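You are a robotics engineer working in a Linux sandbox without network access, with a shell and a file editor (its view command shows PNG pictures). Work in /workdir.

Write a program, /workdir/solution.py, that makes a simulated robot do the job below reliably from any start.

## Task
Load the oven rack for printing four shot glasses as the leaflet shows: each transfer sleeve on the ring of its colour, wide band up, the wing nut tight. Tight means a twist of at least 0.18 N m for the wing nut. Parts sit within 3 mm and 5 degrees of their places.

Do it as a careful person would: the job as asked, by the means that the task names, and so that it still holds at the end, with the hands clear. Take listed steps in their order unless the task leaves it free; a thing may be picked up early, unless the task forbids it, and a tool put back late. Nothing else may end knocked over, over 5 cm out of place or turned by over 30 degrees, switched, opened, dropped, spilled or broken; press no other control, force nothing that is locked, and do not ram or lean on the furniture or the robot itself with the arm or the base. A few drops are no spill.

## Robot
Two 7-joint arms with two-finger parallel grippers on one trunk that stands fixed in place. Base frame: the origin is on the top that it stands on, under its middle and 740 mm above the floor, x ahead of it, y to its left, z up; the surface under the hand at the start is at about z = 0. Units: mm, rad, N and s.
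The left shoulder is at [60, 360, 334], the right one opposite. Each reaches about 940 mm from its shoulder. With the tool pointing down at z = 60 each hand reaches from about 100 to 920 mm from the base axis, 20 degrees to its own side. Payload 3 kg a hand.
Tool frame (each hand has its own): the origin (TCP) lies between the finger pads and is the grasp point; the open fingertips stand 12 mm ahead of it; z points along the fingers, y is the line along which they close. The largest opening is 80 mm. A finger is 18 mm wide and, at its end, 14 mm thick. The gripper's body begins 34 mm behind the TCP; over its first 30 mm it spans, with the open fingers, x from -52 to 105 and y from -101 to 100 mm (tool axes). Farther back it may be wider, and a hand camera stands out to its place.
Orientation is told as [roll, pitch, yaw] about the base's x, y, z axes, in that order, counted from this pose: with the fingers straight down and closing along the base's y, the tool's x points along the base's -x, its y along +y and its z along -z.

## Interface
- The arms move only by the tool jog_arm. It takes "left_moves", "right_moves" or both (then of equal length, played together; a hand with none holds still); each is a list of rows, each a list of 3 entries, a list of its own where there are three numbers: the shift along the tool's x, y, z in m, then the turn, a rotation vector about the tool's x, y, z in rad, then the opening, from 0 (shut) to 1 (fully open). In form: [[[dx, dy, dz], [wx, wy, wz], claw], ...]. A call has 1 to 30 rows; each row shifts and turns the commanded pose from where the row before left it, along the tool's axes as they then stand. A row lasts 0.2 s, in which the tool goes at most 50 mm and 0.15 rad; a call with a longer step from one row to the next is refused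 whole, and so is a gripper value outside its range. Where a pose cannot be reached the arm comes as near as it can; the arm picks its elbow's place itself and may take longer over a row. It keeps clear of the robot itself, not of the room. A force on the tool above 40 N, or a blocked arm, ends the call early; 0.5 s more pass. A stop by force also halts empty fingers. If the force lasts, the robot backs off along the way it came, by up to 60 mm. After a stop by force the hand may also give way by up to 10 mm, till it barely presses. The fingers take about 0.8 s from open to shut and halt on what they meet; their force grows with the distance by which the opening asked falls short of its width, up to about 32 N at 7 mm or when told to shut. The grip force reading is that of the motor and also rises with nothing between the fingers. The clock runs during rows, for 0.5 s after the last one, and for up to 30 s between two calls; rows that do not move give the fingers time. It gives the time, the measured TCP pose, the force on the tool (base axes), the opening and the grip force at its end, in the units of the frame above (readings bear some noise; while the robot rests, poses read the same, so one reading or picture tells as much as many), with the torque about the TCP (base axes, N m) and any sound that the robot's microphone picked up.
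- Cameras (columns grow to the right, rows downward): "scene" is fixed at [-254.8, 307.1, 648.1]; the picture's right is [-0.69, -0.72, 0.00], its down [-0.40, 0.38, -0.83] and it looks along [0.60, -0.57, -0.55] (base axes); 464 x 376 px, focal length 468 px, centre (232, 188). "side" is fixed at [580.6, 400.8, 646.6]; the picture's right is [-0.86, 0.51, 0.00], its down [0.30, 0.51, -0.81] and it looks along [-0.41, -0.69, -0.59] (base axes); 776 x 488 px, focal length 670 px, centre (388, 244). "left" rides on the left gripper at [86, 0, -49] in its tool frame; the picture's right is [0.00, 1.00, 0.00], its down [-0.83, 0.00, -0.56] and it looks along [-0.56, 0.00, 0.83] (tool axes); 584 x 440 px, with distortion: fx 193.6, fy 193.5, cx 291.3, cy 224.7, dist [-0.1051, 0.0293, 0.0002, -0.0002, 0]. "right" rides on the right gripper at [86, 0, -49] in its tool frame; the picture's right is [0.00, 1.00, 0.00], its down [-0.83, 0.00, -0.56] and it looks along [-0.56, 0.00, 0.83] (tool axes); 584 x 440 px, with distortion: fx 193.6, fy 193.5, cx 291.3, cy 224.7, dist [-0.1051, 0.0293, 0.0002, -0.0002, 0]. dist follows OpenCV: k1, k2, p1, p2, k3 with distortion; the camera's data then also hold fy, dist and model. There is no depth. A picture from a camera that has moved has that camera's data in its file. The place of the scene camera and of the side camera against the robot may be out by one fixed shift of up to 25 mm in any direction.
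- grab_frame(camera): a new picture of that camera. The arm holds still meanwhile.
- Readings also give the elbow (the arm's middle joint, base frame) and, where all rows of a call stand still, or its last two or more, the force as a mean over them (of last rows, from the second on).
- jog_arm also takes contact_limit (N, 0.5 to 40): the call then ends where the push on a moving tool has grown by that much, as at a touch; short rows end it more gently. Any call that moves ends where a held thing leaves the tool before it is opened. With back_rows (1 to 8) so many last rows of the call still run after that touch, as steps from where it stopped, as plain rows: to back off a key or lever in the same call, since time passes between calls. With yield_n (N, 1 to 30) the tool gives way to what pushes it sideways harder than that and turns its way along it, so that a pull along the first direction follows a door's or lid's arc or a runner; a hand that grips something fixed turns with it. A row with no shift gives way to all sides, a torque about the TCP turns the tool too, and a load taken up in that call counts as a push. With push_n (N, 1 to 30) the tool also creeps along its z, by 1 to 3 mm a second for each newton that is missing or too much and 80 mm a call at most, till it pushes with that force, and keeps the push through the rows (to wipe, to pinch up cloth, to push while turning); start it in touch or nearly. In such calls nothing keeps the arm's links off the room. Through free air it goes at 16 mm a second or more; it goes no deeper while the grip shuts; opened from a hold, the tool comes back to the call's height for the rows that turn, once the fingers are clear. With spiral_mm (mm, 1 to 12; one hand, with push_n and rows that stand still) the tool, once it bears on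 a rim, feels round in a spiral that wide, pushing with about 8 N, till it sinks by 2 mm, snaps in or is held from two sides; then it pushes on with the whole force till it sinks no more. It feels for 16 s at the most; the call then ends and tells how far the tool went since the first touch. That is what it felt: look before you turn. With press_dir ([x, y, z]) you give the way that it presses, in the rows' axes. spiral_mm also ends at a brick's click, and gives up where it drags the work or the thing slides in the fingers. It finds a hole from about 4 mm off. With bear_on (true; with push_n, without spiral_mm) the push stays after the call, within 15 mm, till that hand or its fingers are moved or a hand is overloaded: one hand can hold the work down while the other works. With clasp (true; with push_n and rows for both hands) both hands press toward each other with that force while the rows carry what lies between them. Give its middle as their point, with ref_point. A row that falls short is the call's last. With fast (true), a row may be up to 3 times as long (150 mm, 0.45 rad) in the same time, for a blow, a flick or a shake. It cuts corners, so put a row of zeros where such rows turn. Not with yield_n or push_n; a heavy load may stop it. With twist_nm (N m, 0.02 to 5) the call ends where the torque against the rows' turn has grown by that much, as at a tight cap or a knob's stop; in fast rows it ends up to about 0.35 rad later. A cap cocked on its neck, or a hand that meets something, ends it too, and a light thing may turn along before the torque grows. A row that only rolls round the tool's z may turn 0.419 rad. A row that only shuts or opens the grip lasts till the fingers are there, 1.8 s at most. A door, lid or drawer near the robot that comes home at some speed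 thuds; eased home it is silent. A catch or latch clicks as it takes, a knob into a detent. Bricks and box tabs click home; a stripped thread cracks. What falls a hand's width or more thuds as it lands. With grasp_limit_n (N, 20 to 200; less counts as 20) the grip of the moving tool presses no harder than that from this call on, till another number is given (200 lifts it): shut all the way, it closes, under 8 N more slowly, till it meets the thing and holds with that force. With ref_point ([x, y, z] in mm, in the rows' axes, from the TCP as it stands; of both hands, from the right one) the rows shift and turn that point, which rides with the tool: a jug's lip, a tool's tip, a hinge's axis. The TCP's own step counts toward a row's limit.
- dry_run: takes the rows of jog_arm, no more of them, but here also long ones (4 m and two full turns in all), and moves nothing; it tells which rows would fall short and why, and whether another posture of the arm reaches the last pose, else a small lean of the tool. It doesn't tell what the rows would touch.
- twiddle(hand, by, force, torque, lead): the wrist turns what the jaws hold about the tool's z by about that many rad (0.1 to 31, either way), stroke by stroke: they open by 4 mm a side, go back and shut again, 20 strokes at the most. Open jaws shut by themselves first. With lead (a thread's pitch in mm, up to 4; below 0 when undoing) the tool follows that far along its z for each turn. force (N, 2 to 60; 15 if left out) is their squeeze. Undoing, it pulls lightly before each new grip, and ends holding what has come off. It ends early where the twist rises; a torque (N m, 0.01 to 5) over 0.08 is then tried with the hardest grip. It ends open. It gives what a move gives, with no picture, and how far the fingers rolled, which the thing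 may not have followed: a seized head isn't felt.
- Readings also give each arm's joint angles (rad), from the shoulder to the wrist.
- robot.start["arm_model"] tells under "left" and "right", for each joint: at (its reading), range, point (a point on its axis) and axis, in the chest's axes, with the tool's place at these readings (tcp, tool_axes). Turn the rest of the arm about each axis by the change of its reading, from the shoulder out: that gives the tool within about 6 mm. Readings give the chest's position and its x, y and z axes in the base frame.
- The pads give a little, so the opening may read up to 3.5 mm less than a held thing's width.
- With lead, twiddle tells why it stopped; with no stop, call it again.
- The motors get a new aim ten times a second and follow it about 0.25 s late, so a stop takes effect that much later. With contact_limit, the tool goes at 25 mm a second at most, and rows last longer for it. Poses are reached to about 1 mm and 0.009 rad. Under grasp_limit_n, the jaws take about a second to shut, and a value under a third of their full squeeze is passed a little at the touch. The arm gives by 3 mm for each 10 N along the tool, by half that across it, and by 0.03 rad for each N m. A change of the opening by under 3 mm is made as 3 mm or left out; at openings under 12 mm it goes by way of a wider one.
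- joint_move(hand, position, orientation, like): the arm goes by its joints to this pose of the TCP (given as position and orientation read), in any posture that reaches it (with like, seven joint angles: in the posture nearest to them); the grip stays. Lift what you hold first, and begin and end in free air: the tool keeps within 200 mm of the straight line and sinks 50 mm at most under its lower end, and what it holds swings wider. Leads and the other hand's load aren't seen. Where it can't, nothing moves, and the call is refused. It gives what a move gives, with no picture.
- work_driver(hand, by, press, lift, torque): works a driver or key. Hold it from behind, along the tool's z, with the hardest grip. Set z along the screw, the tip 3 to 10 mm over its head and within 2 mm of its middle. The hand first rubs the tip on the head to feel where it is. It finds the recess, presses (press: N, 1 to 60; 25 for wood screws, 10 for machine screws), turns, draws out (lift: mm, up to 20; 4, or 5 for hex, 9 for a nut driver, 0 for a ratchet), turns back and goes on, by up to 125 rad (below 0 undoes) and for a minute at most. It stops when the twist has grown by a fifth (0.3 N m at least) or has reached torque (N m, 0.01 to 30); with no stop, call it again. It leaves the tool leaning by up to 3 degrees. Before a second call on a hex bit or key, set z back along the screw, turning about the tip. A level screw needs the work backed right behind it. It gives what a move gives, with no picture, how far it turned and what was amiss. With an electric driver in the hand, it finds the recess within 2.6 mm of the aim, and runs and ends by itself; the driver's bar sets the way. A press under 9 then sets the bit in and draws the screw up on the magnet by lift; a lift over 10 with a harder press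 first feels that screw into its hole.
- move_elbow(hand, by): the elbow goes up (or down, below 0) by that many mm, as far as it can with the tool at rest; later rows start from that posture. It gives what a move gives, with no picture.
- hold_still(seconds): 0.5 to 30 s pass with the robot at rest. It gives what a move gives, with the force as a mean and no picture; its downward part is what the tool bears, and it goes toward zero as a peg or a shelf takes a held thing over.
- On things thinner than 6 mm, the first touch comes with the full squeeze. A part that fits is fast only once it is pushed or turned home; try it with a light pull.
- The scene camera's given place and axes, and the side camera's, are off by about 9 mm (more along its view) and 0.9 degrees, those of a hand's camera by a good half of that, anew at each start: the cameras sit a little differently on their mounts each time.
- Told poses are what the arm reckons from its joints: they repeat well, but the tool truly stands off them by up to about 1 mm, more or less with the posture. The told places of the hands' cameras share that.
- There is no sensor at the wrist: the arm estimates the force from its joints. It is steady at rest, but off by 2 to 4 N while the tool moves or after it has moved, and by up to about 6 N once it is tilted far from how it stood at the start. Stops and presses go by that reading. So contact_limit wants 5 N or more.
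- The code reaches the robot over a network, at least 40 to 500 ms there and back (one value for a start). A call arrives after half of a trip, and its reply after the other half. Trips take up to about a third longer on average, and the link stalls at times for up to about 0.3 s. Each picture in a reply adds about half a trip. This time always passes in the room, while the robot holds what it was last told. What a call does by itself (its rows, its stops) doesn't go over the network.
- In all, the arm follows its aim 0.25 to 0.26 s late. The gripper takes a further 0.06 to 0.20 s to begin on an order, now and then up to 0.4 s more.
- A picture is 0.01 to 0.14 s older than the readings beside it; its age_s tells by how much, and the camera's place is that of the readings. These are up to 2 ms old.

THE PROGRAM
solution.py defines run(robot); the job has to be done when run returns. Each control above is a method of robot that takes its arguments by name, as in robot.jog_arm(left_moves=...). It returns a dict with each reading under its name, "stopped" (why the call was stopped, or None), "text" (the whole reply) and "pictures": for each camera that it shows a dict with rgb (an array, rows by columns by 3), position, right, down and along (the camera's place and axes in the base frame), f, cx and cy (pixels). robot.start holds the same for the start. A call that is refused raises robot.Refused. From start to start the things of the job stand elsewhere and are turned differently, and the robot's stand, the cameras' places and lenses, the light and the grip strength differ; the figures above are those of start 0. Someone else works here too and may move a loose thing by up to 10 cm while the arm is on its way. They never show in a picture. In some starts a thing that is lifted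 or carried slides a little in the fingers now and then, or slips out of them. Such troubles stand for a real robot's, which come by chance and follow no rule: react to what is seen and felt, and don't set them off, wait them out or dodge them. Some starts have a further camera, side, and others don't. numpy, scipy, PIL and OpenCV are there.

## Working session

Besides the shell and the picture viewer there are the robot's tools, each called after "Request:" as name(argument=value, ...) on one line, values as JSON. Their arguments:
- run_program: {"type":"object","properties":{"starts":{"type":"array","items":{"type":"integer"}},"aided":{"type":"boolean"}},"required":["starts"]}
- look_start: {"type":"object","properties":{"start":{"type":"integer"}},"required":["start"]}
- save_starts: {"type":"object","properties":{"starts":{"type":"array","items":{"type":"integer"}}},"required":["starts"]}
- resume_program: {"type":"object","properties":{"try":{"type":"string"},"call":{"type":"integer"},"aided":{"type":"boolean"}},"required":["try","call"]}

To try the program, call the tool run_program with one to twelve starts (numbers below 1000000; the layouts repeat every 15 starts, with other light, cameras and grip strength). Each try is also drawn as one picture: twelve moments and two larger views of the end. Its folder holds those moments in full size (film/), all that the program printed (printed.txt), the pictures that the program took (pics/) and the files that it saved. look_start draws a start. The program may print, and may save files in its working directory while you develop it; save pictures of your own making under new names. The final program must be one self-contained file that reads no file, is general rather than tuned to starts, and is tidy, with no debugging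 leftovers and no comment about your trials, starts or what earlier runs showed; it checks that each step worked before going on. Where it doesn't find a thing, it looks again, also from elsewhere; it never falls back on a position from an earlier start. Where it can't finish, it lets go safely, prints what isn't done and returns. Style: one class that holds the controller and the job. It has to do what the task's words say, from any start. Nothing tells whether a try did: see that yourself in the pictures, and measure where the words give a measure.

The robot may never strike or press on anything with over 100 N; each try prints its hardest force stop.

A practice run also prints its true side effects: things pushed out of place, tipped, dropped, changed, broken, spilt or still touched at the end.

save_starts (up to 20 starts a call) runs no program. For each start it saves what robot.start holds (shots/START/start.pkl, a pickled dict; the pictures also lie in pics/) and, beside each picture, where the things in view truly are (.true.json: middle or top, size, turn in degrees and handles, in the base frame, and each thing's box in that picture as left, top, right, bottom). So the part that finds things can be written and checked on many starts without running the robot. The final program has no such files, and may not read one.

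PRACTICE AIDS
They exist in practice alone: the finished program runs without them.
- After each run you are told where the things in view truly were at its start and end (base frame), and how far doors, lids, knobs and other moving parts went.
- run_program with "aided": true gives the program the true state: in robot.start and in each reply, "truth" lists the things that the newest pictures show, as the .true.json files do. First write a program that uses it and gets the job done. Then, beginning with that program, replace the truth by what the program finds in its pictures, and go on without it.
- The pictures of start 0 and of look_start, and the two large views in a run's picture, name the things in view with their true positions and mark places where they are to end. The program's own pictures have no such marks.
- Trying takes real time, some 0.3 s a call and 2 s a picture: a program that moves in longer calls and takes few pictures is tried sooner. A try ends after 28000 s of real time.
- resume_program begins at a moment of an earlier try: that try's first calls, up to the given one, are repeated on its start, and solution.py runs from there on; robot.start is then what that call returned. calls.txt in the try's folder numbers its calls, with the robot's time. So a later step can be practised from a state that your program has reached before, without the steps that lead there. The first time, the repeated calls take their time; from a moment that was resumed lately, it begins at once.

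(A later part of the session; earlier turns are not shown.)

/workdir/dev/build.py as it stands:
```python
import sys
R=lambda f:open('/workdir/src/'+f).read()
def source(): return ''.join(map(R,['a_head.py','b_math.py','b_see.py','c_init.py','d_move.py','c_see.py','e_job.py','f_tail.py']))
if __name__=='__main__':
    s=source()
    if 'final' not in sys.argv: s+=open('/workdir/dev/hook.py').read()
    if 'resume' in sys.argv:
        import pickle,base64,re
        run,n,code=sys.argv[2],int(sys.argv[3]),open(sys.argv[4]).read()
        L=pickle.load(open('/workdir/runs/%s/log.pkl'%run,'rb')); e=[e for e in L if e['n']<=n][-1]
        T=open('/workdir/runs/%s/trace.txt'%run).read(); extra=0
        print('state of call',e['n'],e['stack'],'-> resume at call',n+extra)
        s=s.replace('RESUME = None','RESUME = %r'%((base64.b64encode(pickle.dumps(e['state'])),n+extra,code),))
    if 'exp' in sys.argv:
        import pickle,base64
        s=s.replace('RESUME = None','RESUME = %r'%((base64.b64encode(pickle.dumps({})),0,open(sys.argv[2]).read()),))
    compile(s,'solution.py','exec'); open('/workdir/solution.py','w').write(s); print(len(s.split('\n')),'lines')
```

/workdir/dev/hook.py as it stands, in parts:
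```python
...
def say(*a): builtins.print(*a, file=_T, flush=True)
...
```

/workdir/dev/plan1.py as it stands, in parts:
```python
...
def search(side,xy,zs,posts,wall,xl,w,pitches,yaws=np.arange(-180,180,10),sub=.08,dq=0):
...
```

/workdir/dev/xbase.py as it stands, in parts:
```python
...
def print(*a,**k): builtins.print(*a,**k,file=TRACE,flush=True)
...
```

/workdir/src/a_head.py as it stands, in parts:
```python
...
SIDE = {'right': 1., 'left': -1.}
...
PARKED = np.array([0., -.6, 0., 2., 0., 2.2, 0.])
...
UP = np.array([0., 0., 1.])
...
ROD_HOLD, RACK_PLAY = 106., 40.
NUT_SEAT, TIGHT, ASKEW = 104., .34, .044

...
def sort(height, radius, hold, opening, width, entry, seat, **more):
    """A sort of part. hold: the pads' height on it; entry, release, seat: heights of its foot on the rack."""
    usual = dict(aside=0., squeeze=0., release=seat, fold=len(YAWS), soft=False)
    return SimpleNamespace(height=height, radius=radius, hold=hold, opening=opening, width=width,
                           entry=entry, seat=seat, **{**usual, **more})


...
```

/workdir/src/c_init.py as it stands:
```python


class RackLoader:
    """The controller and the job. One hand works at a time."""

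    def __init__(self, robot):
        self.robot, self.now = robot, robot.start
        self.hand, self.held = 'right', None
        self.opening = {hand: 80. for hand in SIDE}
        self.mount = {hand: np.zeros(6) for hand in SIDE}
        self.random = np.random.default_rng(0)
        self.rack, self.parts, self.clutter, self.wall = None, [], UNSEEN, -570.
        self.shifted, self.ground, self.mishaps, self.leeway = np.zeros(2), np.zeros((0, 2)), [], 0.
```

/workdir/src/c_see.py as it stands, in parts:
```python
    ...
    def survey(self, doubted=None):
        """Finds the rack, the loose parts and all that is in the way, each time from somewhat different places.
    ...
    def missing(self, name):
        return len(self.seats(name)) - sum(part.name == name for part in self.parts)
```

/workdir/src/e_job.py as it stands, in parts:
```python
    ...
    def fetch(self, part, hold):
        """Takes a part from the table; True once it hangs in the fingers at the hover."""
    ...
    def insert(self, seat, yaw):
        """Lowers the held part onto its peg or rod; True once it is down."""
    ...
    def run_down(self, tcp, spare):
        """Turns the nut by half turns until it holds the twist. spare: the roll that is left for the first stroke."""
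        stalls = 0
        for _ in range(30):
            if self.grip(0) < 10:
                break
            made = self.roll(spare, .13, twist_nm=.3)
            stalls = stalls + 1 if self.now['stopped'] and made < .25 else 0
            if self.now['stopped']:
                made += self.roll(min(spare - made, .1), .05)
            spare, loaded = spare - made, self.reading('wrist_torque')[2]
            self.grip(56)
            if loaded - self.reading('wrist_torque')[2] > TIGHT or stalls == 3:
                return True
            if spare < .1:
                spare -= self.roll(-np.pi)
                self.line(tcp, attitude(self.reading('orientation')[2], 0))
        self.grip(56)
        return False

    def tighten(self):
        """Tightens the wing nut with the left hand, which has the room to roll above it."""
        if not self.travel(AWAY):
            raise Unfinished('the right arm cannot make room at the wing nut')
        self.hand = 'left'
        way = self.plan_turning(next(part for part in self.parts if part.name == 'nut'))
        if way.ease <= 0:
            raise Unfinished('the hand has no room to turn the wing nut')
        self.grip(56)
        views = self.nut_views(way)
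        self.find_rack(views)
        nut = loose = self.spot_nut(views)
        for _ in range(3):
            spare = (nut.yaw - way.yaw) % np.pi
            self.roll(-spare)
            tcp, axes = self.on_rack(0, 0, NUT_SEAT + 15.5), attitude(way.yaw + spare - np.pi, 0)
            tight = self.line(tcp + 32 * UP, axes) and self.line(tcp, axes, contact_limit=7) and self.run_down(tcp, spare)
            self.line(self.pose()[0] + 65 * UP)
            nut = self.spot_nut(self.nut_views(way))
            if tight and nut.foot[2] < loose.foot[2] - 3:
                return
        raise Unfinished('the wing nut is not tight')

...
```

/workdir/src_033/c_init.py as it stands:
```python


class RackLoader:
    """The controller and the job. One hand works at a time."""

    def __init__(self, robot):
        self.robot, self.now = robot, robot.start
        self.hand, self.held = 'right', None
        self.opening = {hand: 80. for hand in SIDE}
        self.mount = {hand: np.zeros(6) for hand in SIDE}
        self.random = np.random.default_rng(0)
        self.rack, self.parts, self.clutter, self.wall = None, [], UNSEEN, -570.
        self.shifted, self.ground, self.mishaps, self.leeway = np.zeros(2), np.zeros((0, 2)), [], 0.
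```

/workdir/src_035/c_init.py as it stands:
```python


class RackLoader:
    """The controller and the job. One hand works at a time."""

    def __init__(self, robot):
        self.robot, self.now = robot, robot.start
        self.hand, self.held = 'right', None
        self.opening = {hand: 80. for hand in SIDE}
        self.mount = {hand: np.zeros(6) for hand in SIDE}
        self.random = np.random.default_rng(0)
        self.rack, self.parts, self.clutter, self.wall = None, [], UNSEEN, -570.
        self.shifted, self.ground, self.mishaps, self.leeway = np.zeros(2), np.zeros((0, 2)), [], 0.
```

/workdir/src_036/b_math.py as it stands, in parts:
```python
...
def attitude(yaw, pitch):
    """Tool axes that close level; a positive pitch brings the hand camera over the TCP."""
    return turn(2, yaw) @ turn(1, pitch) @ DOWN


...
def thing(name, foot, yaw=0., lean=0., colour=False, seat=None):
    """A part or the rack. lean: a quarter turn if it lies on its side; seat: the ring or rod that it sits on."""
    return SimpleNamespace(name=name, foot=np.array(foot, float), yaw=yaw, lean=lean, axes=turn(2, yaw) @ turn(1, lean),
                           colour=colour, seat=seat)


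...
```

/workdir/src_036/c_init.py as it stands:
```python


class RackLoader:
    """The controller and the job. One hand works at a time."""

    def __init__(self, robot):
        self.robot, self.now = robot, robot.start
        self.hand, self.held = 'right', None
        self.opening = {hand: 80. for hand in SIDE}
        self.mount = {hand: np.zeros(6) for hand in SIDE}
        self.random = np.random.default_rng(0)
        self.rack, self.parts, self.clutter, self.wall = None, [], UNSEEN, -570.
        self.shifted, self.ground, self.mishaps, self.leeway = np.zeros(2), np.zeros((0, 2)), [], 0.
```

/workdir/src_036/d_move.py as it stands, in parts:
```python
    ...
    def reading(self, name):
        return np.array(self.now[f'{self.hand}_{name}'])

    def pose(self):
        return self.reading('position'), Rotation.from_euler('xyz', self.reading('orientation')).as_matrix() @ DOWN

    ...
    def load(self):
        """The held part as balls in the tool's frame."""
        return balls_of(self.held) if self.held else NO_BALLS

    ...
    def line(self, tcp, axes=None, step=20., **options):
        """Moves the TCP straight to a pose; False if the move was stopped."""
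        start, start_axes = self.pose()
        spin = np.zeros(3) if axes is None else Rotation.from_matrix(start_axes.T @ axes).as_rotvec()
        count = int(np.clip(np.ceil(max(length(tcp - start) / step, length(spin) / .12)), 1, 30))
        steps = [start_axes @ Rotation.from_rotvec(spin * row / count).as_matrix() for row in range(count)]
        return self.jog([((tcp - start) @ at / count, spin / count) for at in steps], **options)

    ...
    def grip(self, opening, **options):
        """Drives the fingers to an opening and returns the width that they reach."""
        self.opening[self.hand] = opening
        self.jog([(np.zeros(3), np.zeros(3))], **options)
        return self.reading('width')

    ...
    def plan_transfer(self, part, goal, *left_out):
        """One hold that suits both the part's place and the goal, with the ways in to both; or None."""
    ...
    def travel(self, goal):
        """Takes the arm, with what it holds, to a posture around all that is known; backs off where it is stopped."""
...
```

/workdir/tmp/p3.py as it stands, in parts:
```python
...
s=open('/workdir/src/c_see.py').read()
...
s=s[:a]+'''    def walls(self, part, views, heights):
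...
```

```bash
cd /workdir; tail -75 runs/037_start100/calls.txt | cut -c1-150
```

```text
468 673.8 s jog_arm
469 675.5 s jog_arm
470 678.0 s jog_arm
471 679.0 s jog_arm
472 680.3 s jog_arm
473 686.0 s jog_arm
474 687.7 s jog_arm
475 690.2 s jog_arm
476 691.1 s jog_arm
477 692.6 s jog_arm
478 699.9 s jog_arm
479 702.0 s jog_arm
480 704.5 s jog_arm
481 705.4 s jog_arm
482 706.9 s jog_arm
483 713.0 s jog_arm
484 715.1 s jog_arm
485 717.6 s jog_arm
486 718.6 s jog_arm
487 720.1 s jog_arm
488 725.8 s jog_arm
489 727.1 s jog_arm
490 729.6 s jog_arm
491 730.5 s jog_arm
492 732.0 s jog_arm
493 737.7 s jog_arm
494 739.4 s jog_arm
495 742.0 s jog_arm
496 742.9 s jog_arm
497 744.2 s jog_arm
498 750.7 s jog_arm
499 752.4 s jog_arm
500 754.9 s jog_arm
501 755.9 s jog_arm
502 757.2 s jog_arm
503 763.6 s jog_arm
504 765.7 s jog_arm
505 768.2 s jog_arm
506 769.1 s jog_arm
507 770.4 s jog_arm
508 776.9 s jog_arm
509 778.7 s jog_arm
510 781.2 s jog_arm
511 782.1 s jog_arm
512 783.6 s jog_arm
513 789.7 s jog_arm
514 791.2 s jog_arm
515 793.7 s jog_arm
516 794.6 s jog_arm
517 795.9 s jog_arm
518 802.5 s jog_arm
519 804.2 s jog_arm
520 806.9 s jog_arm
521 807.8 s jog_arm
522 809.1 s jog_arm
523 814.7 s jog_arm
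524 816.0 s jog_arm
525 817.3 s jog_arm
526 818.9 s jog_arm
527 820.0 s jog_arm
528 821.3 s jog_arm
529 822.6 s jog_arm
530 823.9 s jog_arm
531 824.9 s jog_arm
532 826.2 s jog_arm
533 827.5 s jog_arm
534 829.0 s jog_arm
535 833.9 s joint_move
536 834.1 s grab_frame
537 835.9 s jog_arm
538 836.1 s grab_frame
539 838.0 s jog_arm
540 838.2 s grab_frame
541 839.2 s jog_arm
542 844.3 s joint_move
```

```bash
cd /workdir; python - <<'E'
import cv2,numpy as np
r='runs/037_start106/pics/'
ims=[cv2.imread(r+f'{n}_left.png')[150:400,160:430] for n in (462,464,466,520,522,524)]
im=np.vstack([np.hstack(ims[:3]),np.hstack(ims[3:])])
cv2.imwrite('tmp/o.png',cv2.resize(im,None,fx=1.8,fy=1.8,interpolation=cv2.INTER_CUBIC))
E
sed -n 405,432p runs/037_start106/calls.txt | tr '\n' ';'; echo; for r in runs/03[2-5]_start*; do echo -n "$(grep -c twist_nm $r/trace.txt) "; done; echo; grep -B3 -A9 "twist_nm.*STOP" runs/035_start70/trace.txt | cut -c1-200 | tail -50
```

```text
405 466.7 s grab_frame;406 467.5 s jog_arm;407 467.6 s grab_frame;408 469.2 s jog_arm;409 470.2 s jog_arm;410 471.2 s jog_arm;411 471.9 s jog_arm;412 473.1 s jog_arm;413 473.1 s grab_frame;414 475.9 s joint_move;415 478.1 s joint_move;416 479.2 s jog_arm;417 482.7 s joint_move;418 482.8 s grab_frame;419 484.4 s jog_arm;420 484.4 s grab_frame;421 486.0 s jog_arm;422 486.1 s grab_frame;423 487.6 s jog_arm;424 488.6 s jog_arm;425 490.5 s jog_arm;426 491.7 s jog_arm;427 493.9 s jog_arm;428 495.4 s jog_arm;429 497.8 s jog_arm;430 498.5 s jog_arm;431 499.7 s jog_arm;432 505.4 s jog_arm;
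14 17 0 16 14 15 27 25 25 15 0 17 15 28 20 27 15 14 15 26 14 26 21 17 16 17 26 22 18 15 24 14 13 16 27 0 31 15 16 17 
      #473 jog_a l t666 [280.0, -381.8, 119.6] [0, 0, -90] F [0.4, -0.6, 5.0] Tz -0.01 w 55.8 0.0   
      #474 jog_a l t667 [280.7, -381.7, 119.8] [0, 0, -90] F [0.9, -0.7, 4.6] Tz -0.17 w 55.8 0.1   
      #475 jog_a l t668 [281.3, -381.6, 119.4] [0, 0, -90] F [3.7, -2.0, 4.5] Tz -0.14 w 16.7 34.8   
      #476 jog_a l t674 [280.9, -381.5, 119.1] [0, 0, 167] F [2.4, 0.5, 3.3] Tz 0.02 w 16.7 35.4 {'twist_nm': 0.3} STOP stopped in row 15 (left hand): the torque grew by the amount asked; the commande
      #477 jog_a l t676 [280.9, -381.5, 119.1] [0, 0, 162] F [1.8, 0.8, 5.3] Tz 0.3 w 16.7 35.2   
      #478 jog_a l t677 [280.9, -381.5, 119.0] [0, 0, 162] F [1.1, -1.4, 4.0] Tz 0.21 w 55.8 0.0   
      #479 jog_a l t678 [280.9, -381.5, 119.0] [0, 0, 162] F [0.7, -2.0, 3.9] Tz 0.22 w 16.7 34.5   
      #480 jog_a l t682 [281.2, -381.7, 119.0] [0, 0, 86] F [1.6, 1.6, 3.9] Tz 0.2 w 16.7 35.1 {'twist_nm': 0.3}  
      #481 jog_a l t683 [281.3, -381.7, 118.9] [0, 0, 86] F [2.1, 1.4, 3.6] Tz -0.06 w 56.4 0.2   
      #482 jog_a l t686 [281.4, -381.9, 119.6] [0, 1, -94] F [0.0, 0.7, 4.4] Tz 0.07 w 56.4 0.0   
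      #483 jog_a l t687 [280.2, -381.2, 119.7] [0, 0, -94] F [2.3, 0.3, 3.2] Tz 0.12 w 56.4 0.0   
      #484 jog_a l t688 [281.5, -381.5, 119.1] [0, 0, -94] F [5.9, 0.9, 4.2] Tz 0.12 w 16.7 35.2   
      #485 jog_a l t689 [281.5, -381.7, 119.1] [0, 0, -100] F [1.9, 1.1, 5.3] Tz -0.03 w 16.7 35.3 {'twist_nm': 0.3} STOP stopped in row 2 (left hand): the torque grew by the amount asked; the command
      #486 jog_a l t690 [281.5, -381.8, 119.1] [0, 0, -104] F [-0.1, 0.3, 3.8] Tz 0.44 w 16.7 35.1   
      #487 jog_a l t692 [281.5, -381.7, 119.0] [0, 0, -105] F [1.1, -0.1, 4.5] Tz 0.03 w 55.8 0.0   
 < run_down [ 280.24 -381.78  119.63] 1.23 = True (157s)
      #488 jog_a l t693 [281.0, -381.7, 183.5] [0, 0, -105] F [-0.9, 0.7, 4.7] Tz -0.06 w 55.8 0.0   
      #489 joint l t694 [280.4, -381.2, 185.5] [0, 0, -90] F [0.8, -1.0, 4.4] Tz 0.06 w 55.8 0.0 q [0.8, 1.1, 0.9, 1.0, -0.8, 1.3, 0.0]   
      #490 pic [122]
        TRUTH wave transfer sleeve [323.0, -339.0, 45.0] yaw -10.0 tilt 0 [8.0, 82.0]
        TRUTH wing nut [281.0, -382.0, 115.0] yaw 110.0 tilt 0 [104.0, 125.0]
      #491 jog_a l t696 [281.4, -381.0, 186.0] [0, 0, 180] F [1.9, -1.3, 4.0] Tz 0.06 w 55.8 0.1   
```

View /workdir/tmp/o.png

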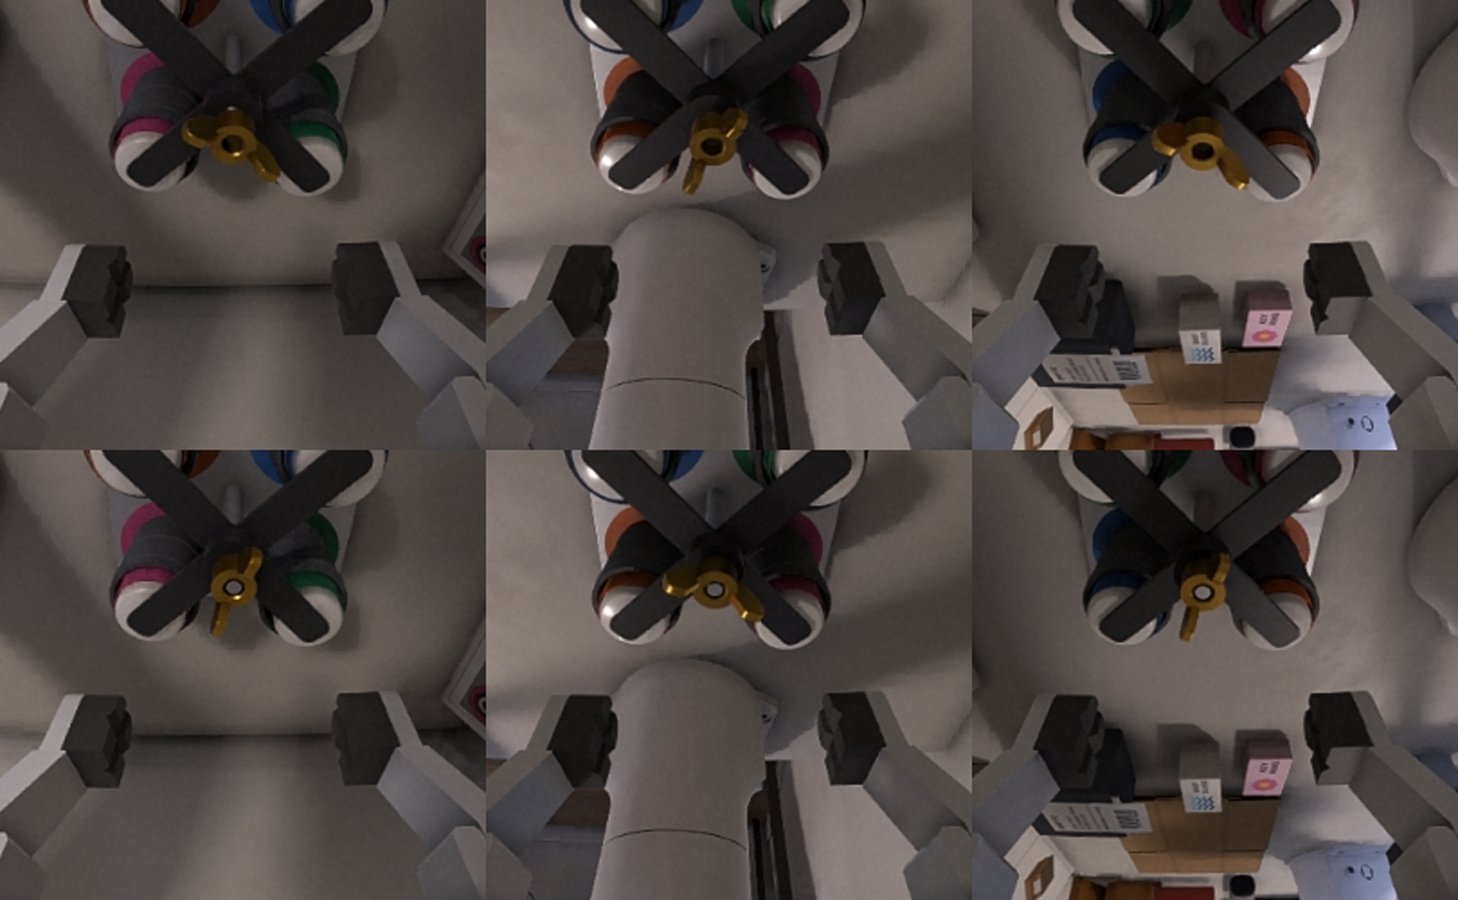

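```bash
cd /workdir; cat > tmp/t45.py <<'E'
import glob,re,sys
import numpy as np
free=[];
for d in sorted(glob.glob('/workdir/runs/03[1-5]_start*')):
    T=open(d+'/trace.txt').read()
    if '> tighten' not in T: continue
    T=T[T.index('> tighten'):]
    rows=[]
    for l in T.split('\n'):
        m=re.search(r'#(\d+) jog_a l t\d+ \[.*?\] \[.*?, .*?, (-?\d+)\] F \[.*?\] Tz (\S+) w (\S+) (\S+)(.*)',l)
        if m: rows.append((int(m[2]),float(m[3]),float(m[4]),'twist' in m[6],'STOP' in m[6]))
    S=[]
    for i,r in enumerate(rows):
        if r[3]:
            j=i+1 if r[4] else i
            made=(rows[i-1][0]-r[0])%360; extra=(r[0]-rows[j][0])%360
            S.append((made,r[4],extra,rows[j][1]-rows[j+1][1],rows[j][1]-rows[i-1][1]))
    h=re.findall(r'spot_nut.*?\[\s*\S+\s+\S+\s+(\S+)\s*\] y(-?\d+)',T)
    tr=re.findall(r'TRUTH wing nut \[.*?, .*?, (\S+)\] yaw (\S+)',T)
    free+=[s[3] for s in S[:-3]]
    print(d[14:],h,tr[-1:],'tot %.1f'%(sum(s[0]+s[2] for s in S)/360),' '.join('%d%s%+d(%.2f)'%(s[0],'S' if s[1] else '',s[2],s[3]) for s in S[-3:]))
free=np.array(free); print(len(free),free.mean(),free.std(),np.sort(free)[-12:])
E
python tmp/t45.py
```

```text
032_start39 [('113.31', '152'), ('105.81', '106')] [('115.0', '-75.0')] tot 6.2 180+0(-0.20) 85S+5(0.21) 3S+5(0.48)
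032_start40 [('109.8', '146'), ('102.8', '97')] [('115.0', '97.0')] tot 6.2 38+0(-0.14) 9S+5(0.19) 4S+5(0.42)
032_start42 [('110.76', '158'), ('103.26', '103')] [('115.0', '-75.0')] tot 6.2 9S+5(0.24) 38+0(0.19) 11S+5(0.50)
032_start43 [('111.78', '9'), ('104.78', '146')] [('115.0', '-38.0')] tot 6.2 180+0(-0.03) 105S+6(0.17) 36S+5(0.43)
032_start44 [('111.64', '23'), ('104.14', '155')] [('115.0', '-26.0')] tot 6.2 124S+6(0.22) 5S+5(0.33) 13S+5(0.53)
032_start45 [('111.6', '166'), ('105.1', '109')] [('115.0', '-72.0')] tot 6.3 129S+6(0.18) 13+0(0.28) 14S+5(0.47)
032_start47 [('112.01', '57'), ('104.51', '14')] [('115.0', '-164.0')] tot 6.2 166+0(0.05) 14+0(0.01) 91S+5(0.35)
033_start41 [('111.07', '166'), ('104.07', '112')] [('115.0', '113.0')] tot 6.2 162S+5(0.30) 4S+4(0.31) 4S+5(0.50)
033_start48 [('111.41', '103'), ('104.41', '63')] [('115.0', '63.0')] tot 6.2 180+0(-0.03) 181+0(-0.05) 65S+5(0.35)
033_start50 [('113.68', '135'), ('105.68', '74')] [('115.0', '75.0')] tot 6.3 180+0(0.07) 24S+5(0.32) 20S+5(0.83)
033_start51 [('110.41', '166'), ('103.41', '123')] [('115.0', '124.0')] tot 6.2 179+0(-0.22) 181+0(-0.20) 180+0(0.43)
033_start52 [('112.64', '6'), ('104.64', '138')] [('115.0', '-43.0')] tot 6.2 166+0(0.10) 13+0(-0.01) 161S+5(0.45)
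033_start53 [('112.71', '20'), ('104.71', '149')] [('115.0', '-29.0')] tot 6.2 6+0(0.05) 122S+5(0.29) 14S+4(0.45)
033_start56 [('111.18', '169'), ('104.18', '126')] [('115.0', '125.0')] tot 6.2 29S+5(0.32) 13S+6(-0.10) 9S+5(0.37)
034_start57 [('111.29', '32'), ('103.79', '149')] [('115.0', '-29.0')] tot 6.3 180+0(-0.03) 122S+5(0.27) 22S+4(0.81)
034_start58 [('112.06', '0'), ('104.06', '146')] [('115.0', '-33.0')] tot 6.2 180+0(-0.04) 139S+5(0.24) 2S+6(0.35)
034_start59 [('113.54', '32'), ('105.54', '169')] [('115.0', '-11.0')] tot 6.2 180+0(0.04) 180+0(-0.01) 134S+5(0.39)
034_start60 [('113.42', '40'), ('105.42', '178')] [('115.0', '-4.0')] tot 6.2 15+0(0.02) 95S+5(0.23) 17S+5(0.37)
034_start61 [('111.17', '9'), ('104.17', '143')] [('115.0', '141.0')] tot 6.2 180+0(-0.02) 29S+5(-0.01) 124S+5(0.50)
034_start62 [('109.06', '178'), ('104.56', '135')] [('115.0', '134.0')] tot 6.2 14+0(-0.01) 90S+5(0.08) 66S+5(0.37)
034_start63 [('111.42', '17'), ('103.92', '152')] [('115.0', '153.0')] tot 6.2 6+0(0.07) 128S+5(0.23) 8S+5(0.37)
034_start64 [('111.17', '140'), ('104.17', '97')] [('115.0', '98.0')] tot 6.2 63S+6(-0.03) 110S+2(0.24) 8S+5(0.42)
034_start65 [('110.83', '163'), ('103.83', '117')] [('115.0', '118.0')] tot 6.2 153S+5(0.17) 13S+5(0.30) 8S+1(0.41)
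034_start66 [('111.45', '0'), ('103.95', '140')] [('115.0', '139.0')] tot 6.2 7S+5(0.22) 5S+5(0.33) 1S+5(0.41)
034_start67 [('112.63', '160'), ('104.63', '115')] [('115.0', '-65.0')] tot 6.2 167+0(0.31) 13+0(0.29) 4S+5(0.45)
034_start68 [('111.55', '17'), ('104.55', '152')] [('115.0', '-31.0')] tot 6.2 103S+6(0.26) 2S+5(0.29) 1S+5(0.53)
035_start69 [('111.9', '152'), ('103.9', '106')] [('115.0', '-74.0')] tot 6.2 67S+5(0.17) 12S+6(0.30) 8S+5(0.52)
035_start70 [('111.63', '160'), ('104.13', '109')] [('115.0', '110.0')] tot 6.2 103S+5(0.09) 76+0(0.26) 6S+4(0.41)
035_start71 [('112.76', '166'), ('104.76', '123')] [('115.0', '123.0')] tot 6.2 172+0(-0.05) 9+0(-0.02) 171S+5(0.37)
035_start72 [('110.33', '26'), ('102.83', '163')] [('115.0', '-20.0')] tot 6.2 180+0(0.02) 74S+6(0.06) 50S+5(0.50)
035_start73 [('111.7', '3'), ('104.2', '138')] [('115.0', '-44.0')] tot 6.2 181+0(-0.01) 181+0(-0.01) 165S+5(0.49)
035_start74 [('112.28', '32'), ('104.78', '155')] [('115.0', '-25.0')] tot 6.3 180+0(0.05) 142S+5(0.32) 6S+5(0.35)
035_start75 [('111.16', '0'), ('104.16', '123')] [('115.0', '-57.0')] tot 6.2 133S+5(0.26) 30S+5(0.28) 6S+2(0.66)
035_start77 [('112.38', '23'), ('103.88', '160'), ('104.38', '152')] [('115.0', '-19.0')] tot 6.3 119S+5(0.30) 4S+6(0.34) 38S+4(0.53)
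035_start78 [('113.16', '9'), ('105.16', '143')] [('115.0', '140.0')] tot 6.2 180+0(0.01) 130S+6(0.14) 17S+5(0.49)
035_start79 [('112.02', '163'), ('104.52', '106')] [('115.0', '108.0')] tot 6.2 160S+5(0.25) 17+0(0.33) 8S+5(0.51)
035_start80 [('112.31', '163'), ('104.81', '106')] [('115.0', '108.0')] tot 6.3 5S+1(0.26) 3S+5(0.29) 0S+6(0.38)
599 0.0012854757929883138 0.056729304561743896 [0.15 0.15 0.17 0.18 0.18 0.19 0.19 0.21 0.21 0.24 0.27 0.34]
```

```bash
cd /workdir; grep -l -i "crack\|strip" runs/*/trace.txt runs/*/printed.txt 2>/dev/null | head; grep -h -o "{'sound[^}]*}" runs/03*/trace.txt | cut -c1-60 | sort | uniq -c | sort -rn | head; grep -h "Tz" runs/03[2-5]*/trace.txt | grep "jog_a l" | grep -o "Tz [-0-9.]*" | awk '{print $2}' | sort -g | tail -5; sed -n '/> tighten/,$p' runs/034_start57/trace.txt | grep -B14 "< run_down" | cut -c1-150;  sed -n '/> tighten/,$p' runs/035_start77/trace.txt | grep -B9 -A3 "< run_down" | cut -c1-150
```

```text
0.65
0.67
0.68
0.77
0.79
      #480 jog_a l t694 [284.7, -394.9, 120.0] [0, 0, -93] F [-0.2, 0.1, 0.9] Tz -0.17 w 56.1 0.1   
      #481 jog_a l t696 [284.2, -394.6, 120.0] [0, 0, -93] F [-2.8, 1.3, 0.8] Tz -0.1 w 16.2 28.7   
      #482 jog_a l t702 [284.1, -394.8, 119.5] [0, 0, 87] F [-2.5, -2.4, 0.5] Tz -0.12 w 16.2 29.1 {'twist_nm': 0.3}  
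      #483 jog_a l t704 [284.1, -394.9, 119.5] [0, 0, 87] F [0.5, 0.4, 0.6] Tz -0.09 w 56.1 0.1   
      #484 jog_a l t707 [285.2, -394.7, 120.2] [0, 0, -93] F [0.2, 0.7, 0.0] Tz -0.06 w 56.1 0.1   
      #485 jog_a l t708 [285.1, -394.7, 120.1] [0, 0, -93] F [-0.1, 0.9, 0.7] Tz -0.12 w 56.1 0.0   
      #486 jog_a l t709 [284.2, -394.6, 119.8] [0, 0, -93] F [-2.2, 1.3, 0.8] Tz -0.02 w 16.2 29.2   
      #487 jog_a l t714 [285.1, -395.2, 119.7] [0, 0, 145] F [-1.1, -1.8, 0.8] Tz 0.03 w 16.3 29.3 {'twist_nm': 0.3} STOP stopped in row 19 (left hand
      #488 jog_a l t715 [285.1, -395.2, 119.7] [0, 0, 140] F [-0.5, 0.0, 0.3] Tz 0.32 w 16.8 29.4   
      #489 jog_a l t717 [285.1, -395.2, 119.6] [0, 0, 139] F [0.4, 0.2, 0.8] Tz 0.05 w 55.9 0.0   
      #490 jog_a l t718 [285.1, -395.2, 119.6] [0, 0, 140] F [0.3, 1.3, 0.7] Tz 0.2 w 16.8 28.9   
      #491 jog_a l t720 [284.6, -395.1, 119.6] [0, 0, 118] F [-0.3, 0.3, -0.8] Tz -0.02 w 16.8 28.9 {'twist_nm': 0.3} STOP stopped in row 5 (left hand
      #492 jog_a l t722 [284.2, -395.1, 119.3] [0, 0, 114] F [1.2, 2.8, 1.3] Tz 0.67 w 17.3 28.4   
      #493 jog_a l t723 [284.2, -395.1, 119.2] [0, 0, 112] F [1.0, 0.7, -0.4] Tz -0.14 w 56.4 0.1   
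 < run_down [ 285.13 -394.5   119.79] 2.12 = True (139s)
      #576 jog_a l t774 [268.1, -257.6, 120.1] [0, 0, -100] F [3.8, -1.4, 1.0] Tz 0.17 w 17.1 33.6   
      #577 jog_a l t779 [267.3, -257.3, 119.9] [0, 0, 141] F [2.8, 1.0, 2.6] Tz -0.05 w 16.0 33.8 {'twist_nm': 0.3} STOP stopped in row 17 (left hand)
      #578 jog_a l t780 [267.5, -257.4, 119.9] [0, 0, 136] F [3.2, -0.7, 1.9] Tz 0.49 w 16.3 34.0   
      #579 jog_a l t781 [267.5, -257.4, 119.9] [0, 0, 135] F [2.5, -0.2, 1.3] Tz 0.19 w 56.2 0.1   
      #580 jog_a l t783 [267.5, -257.5, 119.8] [0, 0, 136] F [2.2, -0.3, 1.4] Tz 0.22 w 16.3 34.2   
      #581 jog_a l t784 [267.5, -257.4, 119.8] [0, 0, 132] F [1.4, -0.7, 0.5] Tz 0.37 w 16.3 34.0 {'twist_nm': 0.3} STOP stopped in row 2 (left hand):
      #582 jog_a l t785 [267.7, -257.7, 119.8] [0, 0, 126] F [1.5, 1.0, 1.1] Tz 0.43 w 16.7 34.1   
      #583 jog_a l t786 [267.7, -257.6, 119.7] [0, 0, 126] F [1.2, 1.6, 1.2] Tz 0.09 w 55.9 0.1   
      #584 jog_a l t787 [267.7, -257.7, 119.8] [0, 0, 126] F [1.2, 1.6, 1.5] Tz 0.1 w 55.9 0.0   
 < run_down [ 267.9  -258.07  119.88] 1.97 = False (181s)
      #585 jog_a l t788 [267.2, -257.1, 184.7] [0, 0, 126] F [3.2, -0.6, 0.0] Tz 0.05 w 55.9 0.1   
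      #586 joint l t792 [268.8, -258.2, 186.1] [0, 0, -90] F [3.3, -1.1, 2.7] Tz 0.16 w 55.9 0.0 q [0.8, 0.5, 0.5, 1.8, -0.3, 0.9, -0.1]   
      #587 pic [144]
--
 < nut_views {ease=1.32 yaw=4.71} = [view view view] (4s)
 < spot_nut [view view view] = <nut [ 267.9  -258.07  103.88] y160 @rod>
      #592 jog_a l t798 [268.7, -258.2, 186.3] [0, 0, 161] F [1.7, -0.1, 0.2] Tz 0.04 w 55.9 0.1   
      #593 jog_a l t799 [267.3, -258.4, 151.5] [0, 0, 160] F [1.9, 0.2, 0.4] Tz 0.04 w 55.9 0.1   
      #594 jog_a l t801 [268.2, -258.3, 120.1] [0, 0, 160] F [2.4, 0.4, 1.4] Tz 0.27 w 55.9 0.1 {'contact_limit': 7}  
      #595 jog_a l t802 [268.3, -258.1, 120.2] [0, 0, 160] F [2.8, 3.3, 3.1] Tz 0.28 w 17.1 33.9   
      #596 jog_a l t804 [268.1, -258.0, 120.3] [0, 0, 122] F [0.9, 0.5, 0.3] Tz -0.03 w 16.7 34.3 {'twist_nm': 0.3} STOP stopped in row 6 (left hand):
      #597 jog_a l t805 [268.2, -258.1, 120.3] [0, 0, 118] F [0.6, 0.0, 1.0] Tz 0.68 w 16.7 34.0   
      #598 jog_a l t806 [268.2, -258.1, 120.3] [0, 0, 117] F [2.8, 0.5, 1.1] Tz 0.15 w 55.9 0.1   
 < run_down [ 267.9  -258.07  119.88] 1.23 = True (6s)
      #599 jog_a l t808 [267.9, -257.6, 185.5] [0, 0, 117] F [3.2, -1.5, 0.9] Tz 0.18 w 55.9 0.0   
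      #600 joint l t812 [268.3, -258.3, 186.3] [0, 0, -90] F [2.4, 2.0, -0.1] Tz 0.09 w 55.9 0.0 q [0.8, 0.5, 0.5, 1.8, -0.3, 0.9, -0.1]   
      #601 pic [147]
```

```bash
cd /workdir; ls runs/037_start108/film; tail -130 runs/037_start108/calls.txt | awk '{printf "%s:%s:%s ", $1,$2,substr($4,1,3)}'; ls runs/037_start108/pics/*.png | tail -5; cat tmp/t41.py
```

```text
00_0s.png
01_66s.png
02_90s.png
03_132s.png
04_186s.png
05_292s.png
06_362s.png
07_503s.png
08_693s.png
09_916s.png
10_1054s.png
11_1186s.png
520:916.6:gra 521:919.2:joi 522:919.6:gra 523:921.3:joi 524:921.8:gra 525:923.6:joi 526:924.1:gra 527:926.3:joi 528:926.8:gra 529:928.8:joi 530:929.2:gra 531:931.9:joi 532:932.4:gra 533:934.3:joi 534:934.8:gra 535:938.0:joi 536:938.5:gra 537:940.5:joi 538:940.9:gra 539:943.0:joi 540:943.5:gra 541:949.8:joi 542:950.2:gra 543:953.0:joi 544:953.4:gra 545:955.9:joi 546:956.3:gra 547:958.1:joi 548:958.6:gra 549:962.5:joi 550:962.9:gra 551:985.4:joi 552:985.8:gra 553:987.6:joi 554:988.0:gra 555:989.7:joi 556:990.1:gra 557:991.9:joi 558:992.3:gra 559:994.4:joi 560:994.8:gra 561:996.7:joi 562:997.1:gra 563:999.1:joi 564:999.5:gra 565:1002.2:joi 566:1002.6:gra 567:1006.4:joi 568:1006.8:gra 569:1008.7:joi 570:1009.1:gra 571:1011.1:joi 572:1011.5:gra 573:1017.5:joi 574:1018.0:gra 575:1020.2:joi 576:1020.6:gra 577:1023.0:joi 578:1024.9:joi 579:1025.3:gra 580:1027.5:joi 581:1029.2:joi 582:1029.7:gra 583:1032.5:joi 584:1033.0:gra 585:1054.1:joi 586:1054.5:gra 587:1056.3:joi 588:1056.7:gra 589:1058.4:joi 590:1058.8:gra 591:1060.7:joi 592:1061.2:gra 593:1063.4:joi 594:1063.8:gra 595:1065.9:joi 596:1066.4:gra 597:1068.3:joi 598:1068.8:gra 599:1071.3:joi 600:1071.8:gra 601:1075.7:joi 602:1076.2:gra 603:1078.0:joi 604:1078.4:gra 605:1080.4:joi 606:1080.9:gra 607:1086.5:joi 608:1086.9:gra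 609:1089.5:joi 610:1089.9:gra 611:1092.5:joi 612:1093.0:gra 613:1094.7:joi 614:1095.2:gra 615:1098.6:joi 616:1099.1:gra 617:1121.4:joi 618:1121.8:gra 619:1123.6:joi 620:1124.1:gra 621:1125.9:joi 622:1126.3:gra 623:1128.3:joi 624:1128.8:gra 625:1130.9:joi 626:1131.3:gra 627:1133.2:joi 628:1133.7:gra 629:1135.8:joi 630:1136.2:gra 631:1138.2:joi 632:1138.7:gra 633:1141.4:joi 634:1141.8:gra 635:1143.7:joi 636:1144.1:gra 637:1146.1:joi 638:1146.6:gra 639:1151.9:joi 640:1152.4:gra 641:1154.7:joi 642:1155.1:gra 643:1157.2:joi 644:1159.0:joi 645:1159.4:gra 646:1161.6:joi 647:1162.1:gra 648:1182.7:jog 649:1185.6:joi runs/037_start108/pics/693_right.png
runs/037_start108/pics/695_right.png
runs/037_start108/pics/697_right.png
runs/037_start108/pics/700_right.png
runs/037_start108/pics/702_right.png
import glob,re
n=0
for t in sorted(glob.glob('/workdir/runs/0*/trace.txt')):
    run=t.split('/')[-2]
    if run[:3] in('030','031') or run[:3]<'014': continue
    T=open(t).read().split('\n'); n+=1
    for i,l in enumerate(T):
        if 'held thing left' in l:
            tr=[m for m in T[:i] if '> transfer' in m]
            st=[m.strip()[:9] for m in T[:i] if re.match(r' *> (fetch|deliver|insert)',m)]
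            part=re.search(r'<(\S+) \[([^\]]*)\]',tr[-1]).groups() if tr else None
            nxt=[m.strip()[6:] for m in T[i:i+60] if 'TRUTH' in m and part and part[0][:4].replace('glas','glass') in m]
            print(run,part and (part[0],[round(float(v)) for v in part[1].split()[:2]]),st[-1:],re.search(r'(jog_a|joint) . t\d+ (\[[^\]]*\])',l).groups(),'->',[re.sub(r'^[a-z \-]*','',m)[:48] for m in nxt[-1:]])
print(n)
```

```bash
cd /workdir; cat > tmp/ed14.py <<'E'
import sys; sys.path.insert(0,'/workdir/dev'); from sub import sub
sub('e_job.py',
'''        """Turns the nut by half turns until it holds the twist. spare: the roll that is left for the first stroke."""
        stalls = 0
        for _ in range(30):
''','''        """Turns the nut by half turns until it holds the twist twice running. spare: the roll left for the first stroke."""
        stalls, twist = 0, 0.
        for _ in range(40):
''',
'''            if loaded - self.reading('wrist_torque')[2] > TIGHT or stalls == 3:
                return True
''','''            before, twist = twist, loaded - self.reading('wrist_torque')[2]
            if before > SNUG and twist > TIGHT and made < 1 or stalls == 4:
                return True
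''',
'''            if tight and nut.foot[2] < loose.foot[2] - 3:
''','''            if tight and nut.foot[2] < max(NUT_SEAT + 2, loose.foot[2] - 6):
''')
sub('a_head.py','NUT_SEAT, TIGHT, ASKEW = 104., .34, .044','NUT_SEAT, SNUG, TIGHT, ASKEW = 104., .2, .34, .044')
E
python tmp/ed14.py; python dev/build.py; python tmp/t41.py | cut -c1-170
```

```text
1611 lines
021_start6 ('nut', [442, -345]) ['> fetch <'] ('jog_a', '[441.9, -344.2, 40.8]') -> ['[439.0, -344.0, 165.0] yaw -1.0 tilt 0 [154.0, 1']
026_start13 ('glass', [439, -469]) ['> fetch <'] ('jog_a', '[433.8, -433.5, 164.6]') -> ['[436.0, -449.0, 40.0] yaw -88.0 tilt 0 [0.0, 80.']
026_start13 ('cross', [420, -214]) ['> deliver'] ('joint', '[314.5, -412.7, 167.9]') -> ['[375.0, -433.0, 15.0] yaw 9.0 tilt 6 [0.0, 29.0]']
027_start16 ('glass', [436, -428]) ['> fetch <'] ('jog_a', '[435.9, -385.4, 180.1]') -> ['[298.0, -50.0, 23.0] yaw -88.0 tilt 0 [0.0, 45.0']
032_start43 ('sleeve:pink', [90, -481]) ['> fetch <'] ('jog_a', '[92.6, -484.6, 94.3]') -> []
033_start49 ('glass', [286, -528]) ['> fetch <'] ('jog_a', '[287.8, -526.1, 161.5]') -> ['[298.0, -50.0, 23.0] yaw -88.0 tilt 0 [0.0, 45.0']
034_start67 ('sleeve:orange', [434, -407]) ['> deliver'] ('joint', '[461.2, -331.3, 182.0]') -> ['[455.0, -357.0, 37.0] yaw -103.0 tilt 0 [0.0, 74']
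035_start76 ('glass', [158, -517]) ['> fetch <'] ('jog_a', '[160.6, -518.4, 172.1]') -> ['[108.0, -536.0, 19.0] yaw -67.0 tilt 90 [-6.0, 4']
036_start12 ('glass', [292, -533]) ['> fetch <'] ('jog_a', '[313.4, -516.0, 149.3]') -> ['[274.0, -481.0, 26.0] yaw -140.0 tilt 88 [1.0, 5']
036_start5 None ['> fetch <'] ('jog_a', '[415.8, -433.1, 157.2]') -> []
86
```

```bash
cd /workdir; ls runs/037_start108/pics/*.png | awk -F/ '{print $4}' | tail -118 | head -30 | tr '\n' ' '; sed -n 385,420p runs/037_start108/calls.txt | awk '{printf "%s:%s:%s ", $1,$2,substr($4,1,3)}'; python - <<'E'
import cv2,numpy as np,glob,json
fs=sorted(glob.glob('/workdir/runs/037_start108/pics/*_right.png'))[-16:]
out=[]
for f in fs:
    j=json.load(open(f[:-3]+'json')); 
    p=np.array([444,-352,8.])-j['position']; x,y,z=[p@np.array(j[k]) for k in ('right','down','along')]
    r2=(x*x+y*y)/z/z; g=1+j['dist'][0]*r2+j['dist'][1]*r2*r2
    u,v=int(j['cx']+j['f']*x/z*g),int(j['cy']+j['f']*y/z*g)
    im=cv2.copyMakeBorder(cv2.imread(f),200,200,200,200,0)[v+175:v+225,u+175:u+225]
    out.append(cv2.resize(im,(250,250),interpolation=cv2.INTER_CUBIC) if im.size else np.zeros((250,250,3),np.uint8))
cv2.imwrite('/workdir/tmp/o.png',np.vstack([np.hstack(out[k:k+4]) for k in range(0,16,4)]))
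E
```

```text
424_right.png 430_right.png 435_right.png 437_right.png 439_right.png 441_right.png 449_right.png 451_right.png 453_right.png 455_right.png 457_right.png 460_right.png 462_right.png 468_right.png 470_right.png 473_right.png 479_right.png 481_right.png 483_right.png 485_right.png 487_right.png 490_right.png 492_right.png 502_right.png 504_right.png 506_right.png 508_right.png 510_right.png 512_right.png 514_right.png 385:673.2:joi 386:676.1:joi 387:678.9:joi 388:680.5:joi 389:681.0:gra 390:682.8:jog 391:683.2:gra 392:684.6:jog 393:685.0:gra 394:686.5:jog 395:687.1:gra 396:688.5:jog 397:690.5:jog 398:693.0:jog 399:694.3:jog 400:695.9:jog 401:697.5:jog 402:697.9:gra 403:699.4:joi 404:699.9:gra 405:701.8:joi 406:702.2:gra 407:704.2:joi 408:704.7:gra 409:707.0:joi 410:707.4:gra 411:712.1:joi 412:713.4:jog 413:713.9:gra 414:716.5:jog 415:716.9:gra 416:718.3:jog 417:720.2:jog 418:721.5:jog 419:723.3:jog 420:725.6:jog 
```

View /workdir/tmp/o.png

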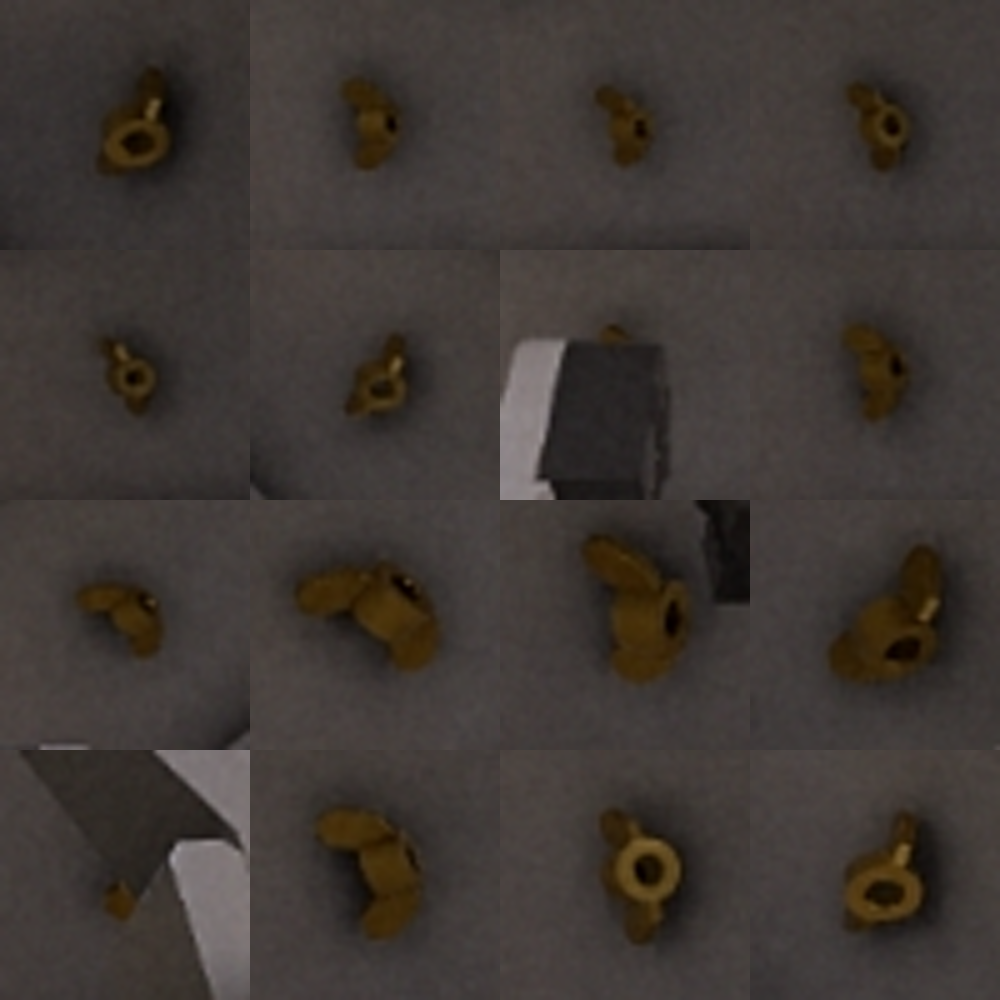

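```bash
cd /workdir; cat > tmp/exp_nut.py <<'E'
for hand in SIDE:
    x.hand = hand
    x.line(np.array([*x.pose()[0][:2], max(x.pose()[0][2], 380)]))
x.travel(PARKED); x.hand = 'right'; x.survey()
for k in range(3):
    part = next((p for p in x.parts if p.name == 'nut'), None)
    if not part: break
    hold = x.plan_transfer(part, thing('nut', part.foot, part.yaw))
    if not (hold and x.fetch(part, hold)): break
    axes = attitude(hold.pick.yaw, hold.pitch - np.radians(x.random.uniform(5, 30)))
    x.line(part.foot + 130 * UP, axes)
    x.grip(60); x.held = None
    x.survey()
    say('STEP', k, [t for t in rec.truth if 'nut' in t['name']], x.missing('nut'))
E
python dev/build.py exp tmp/exp_nut.py
```

```text
1611 lines
```

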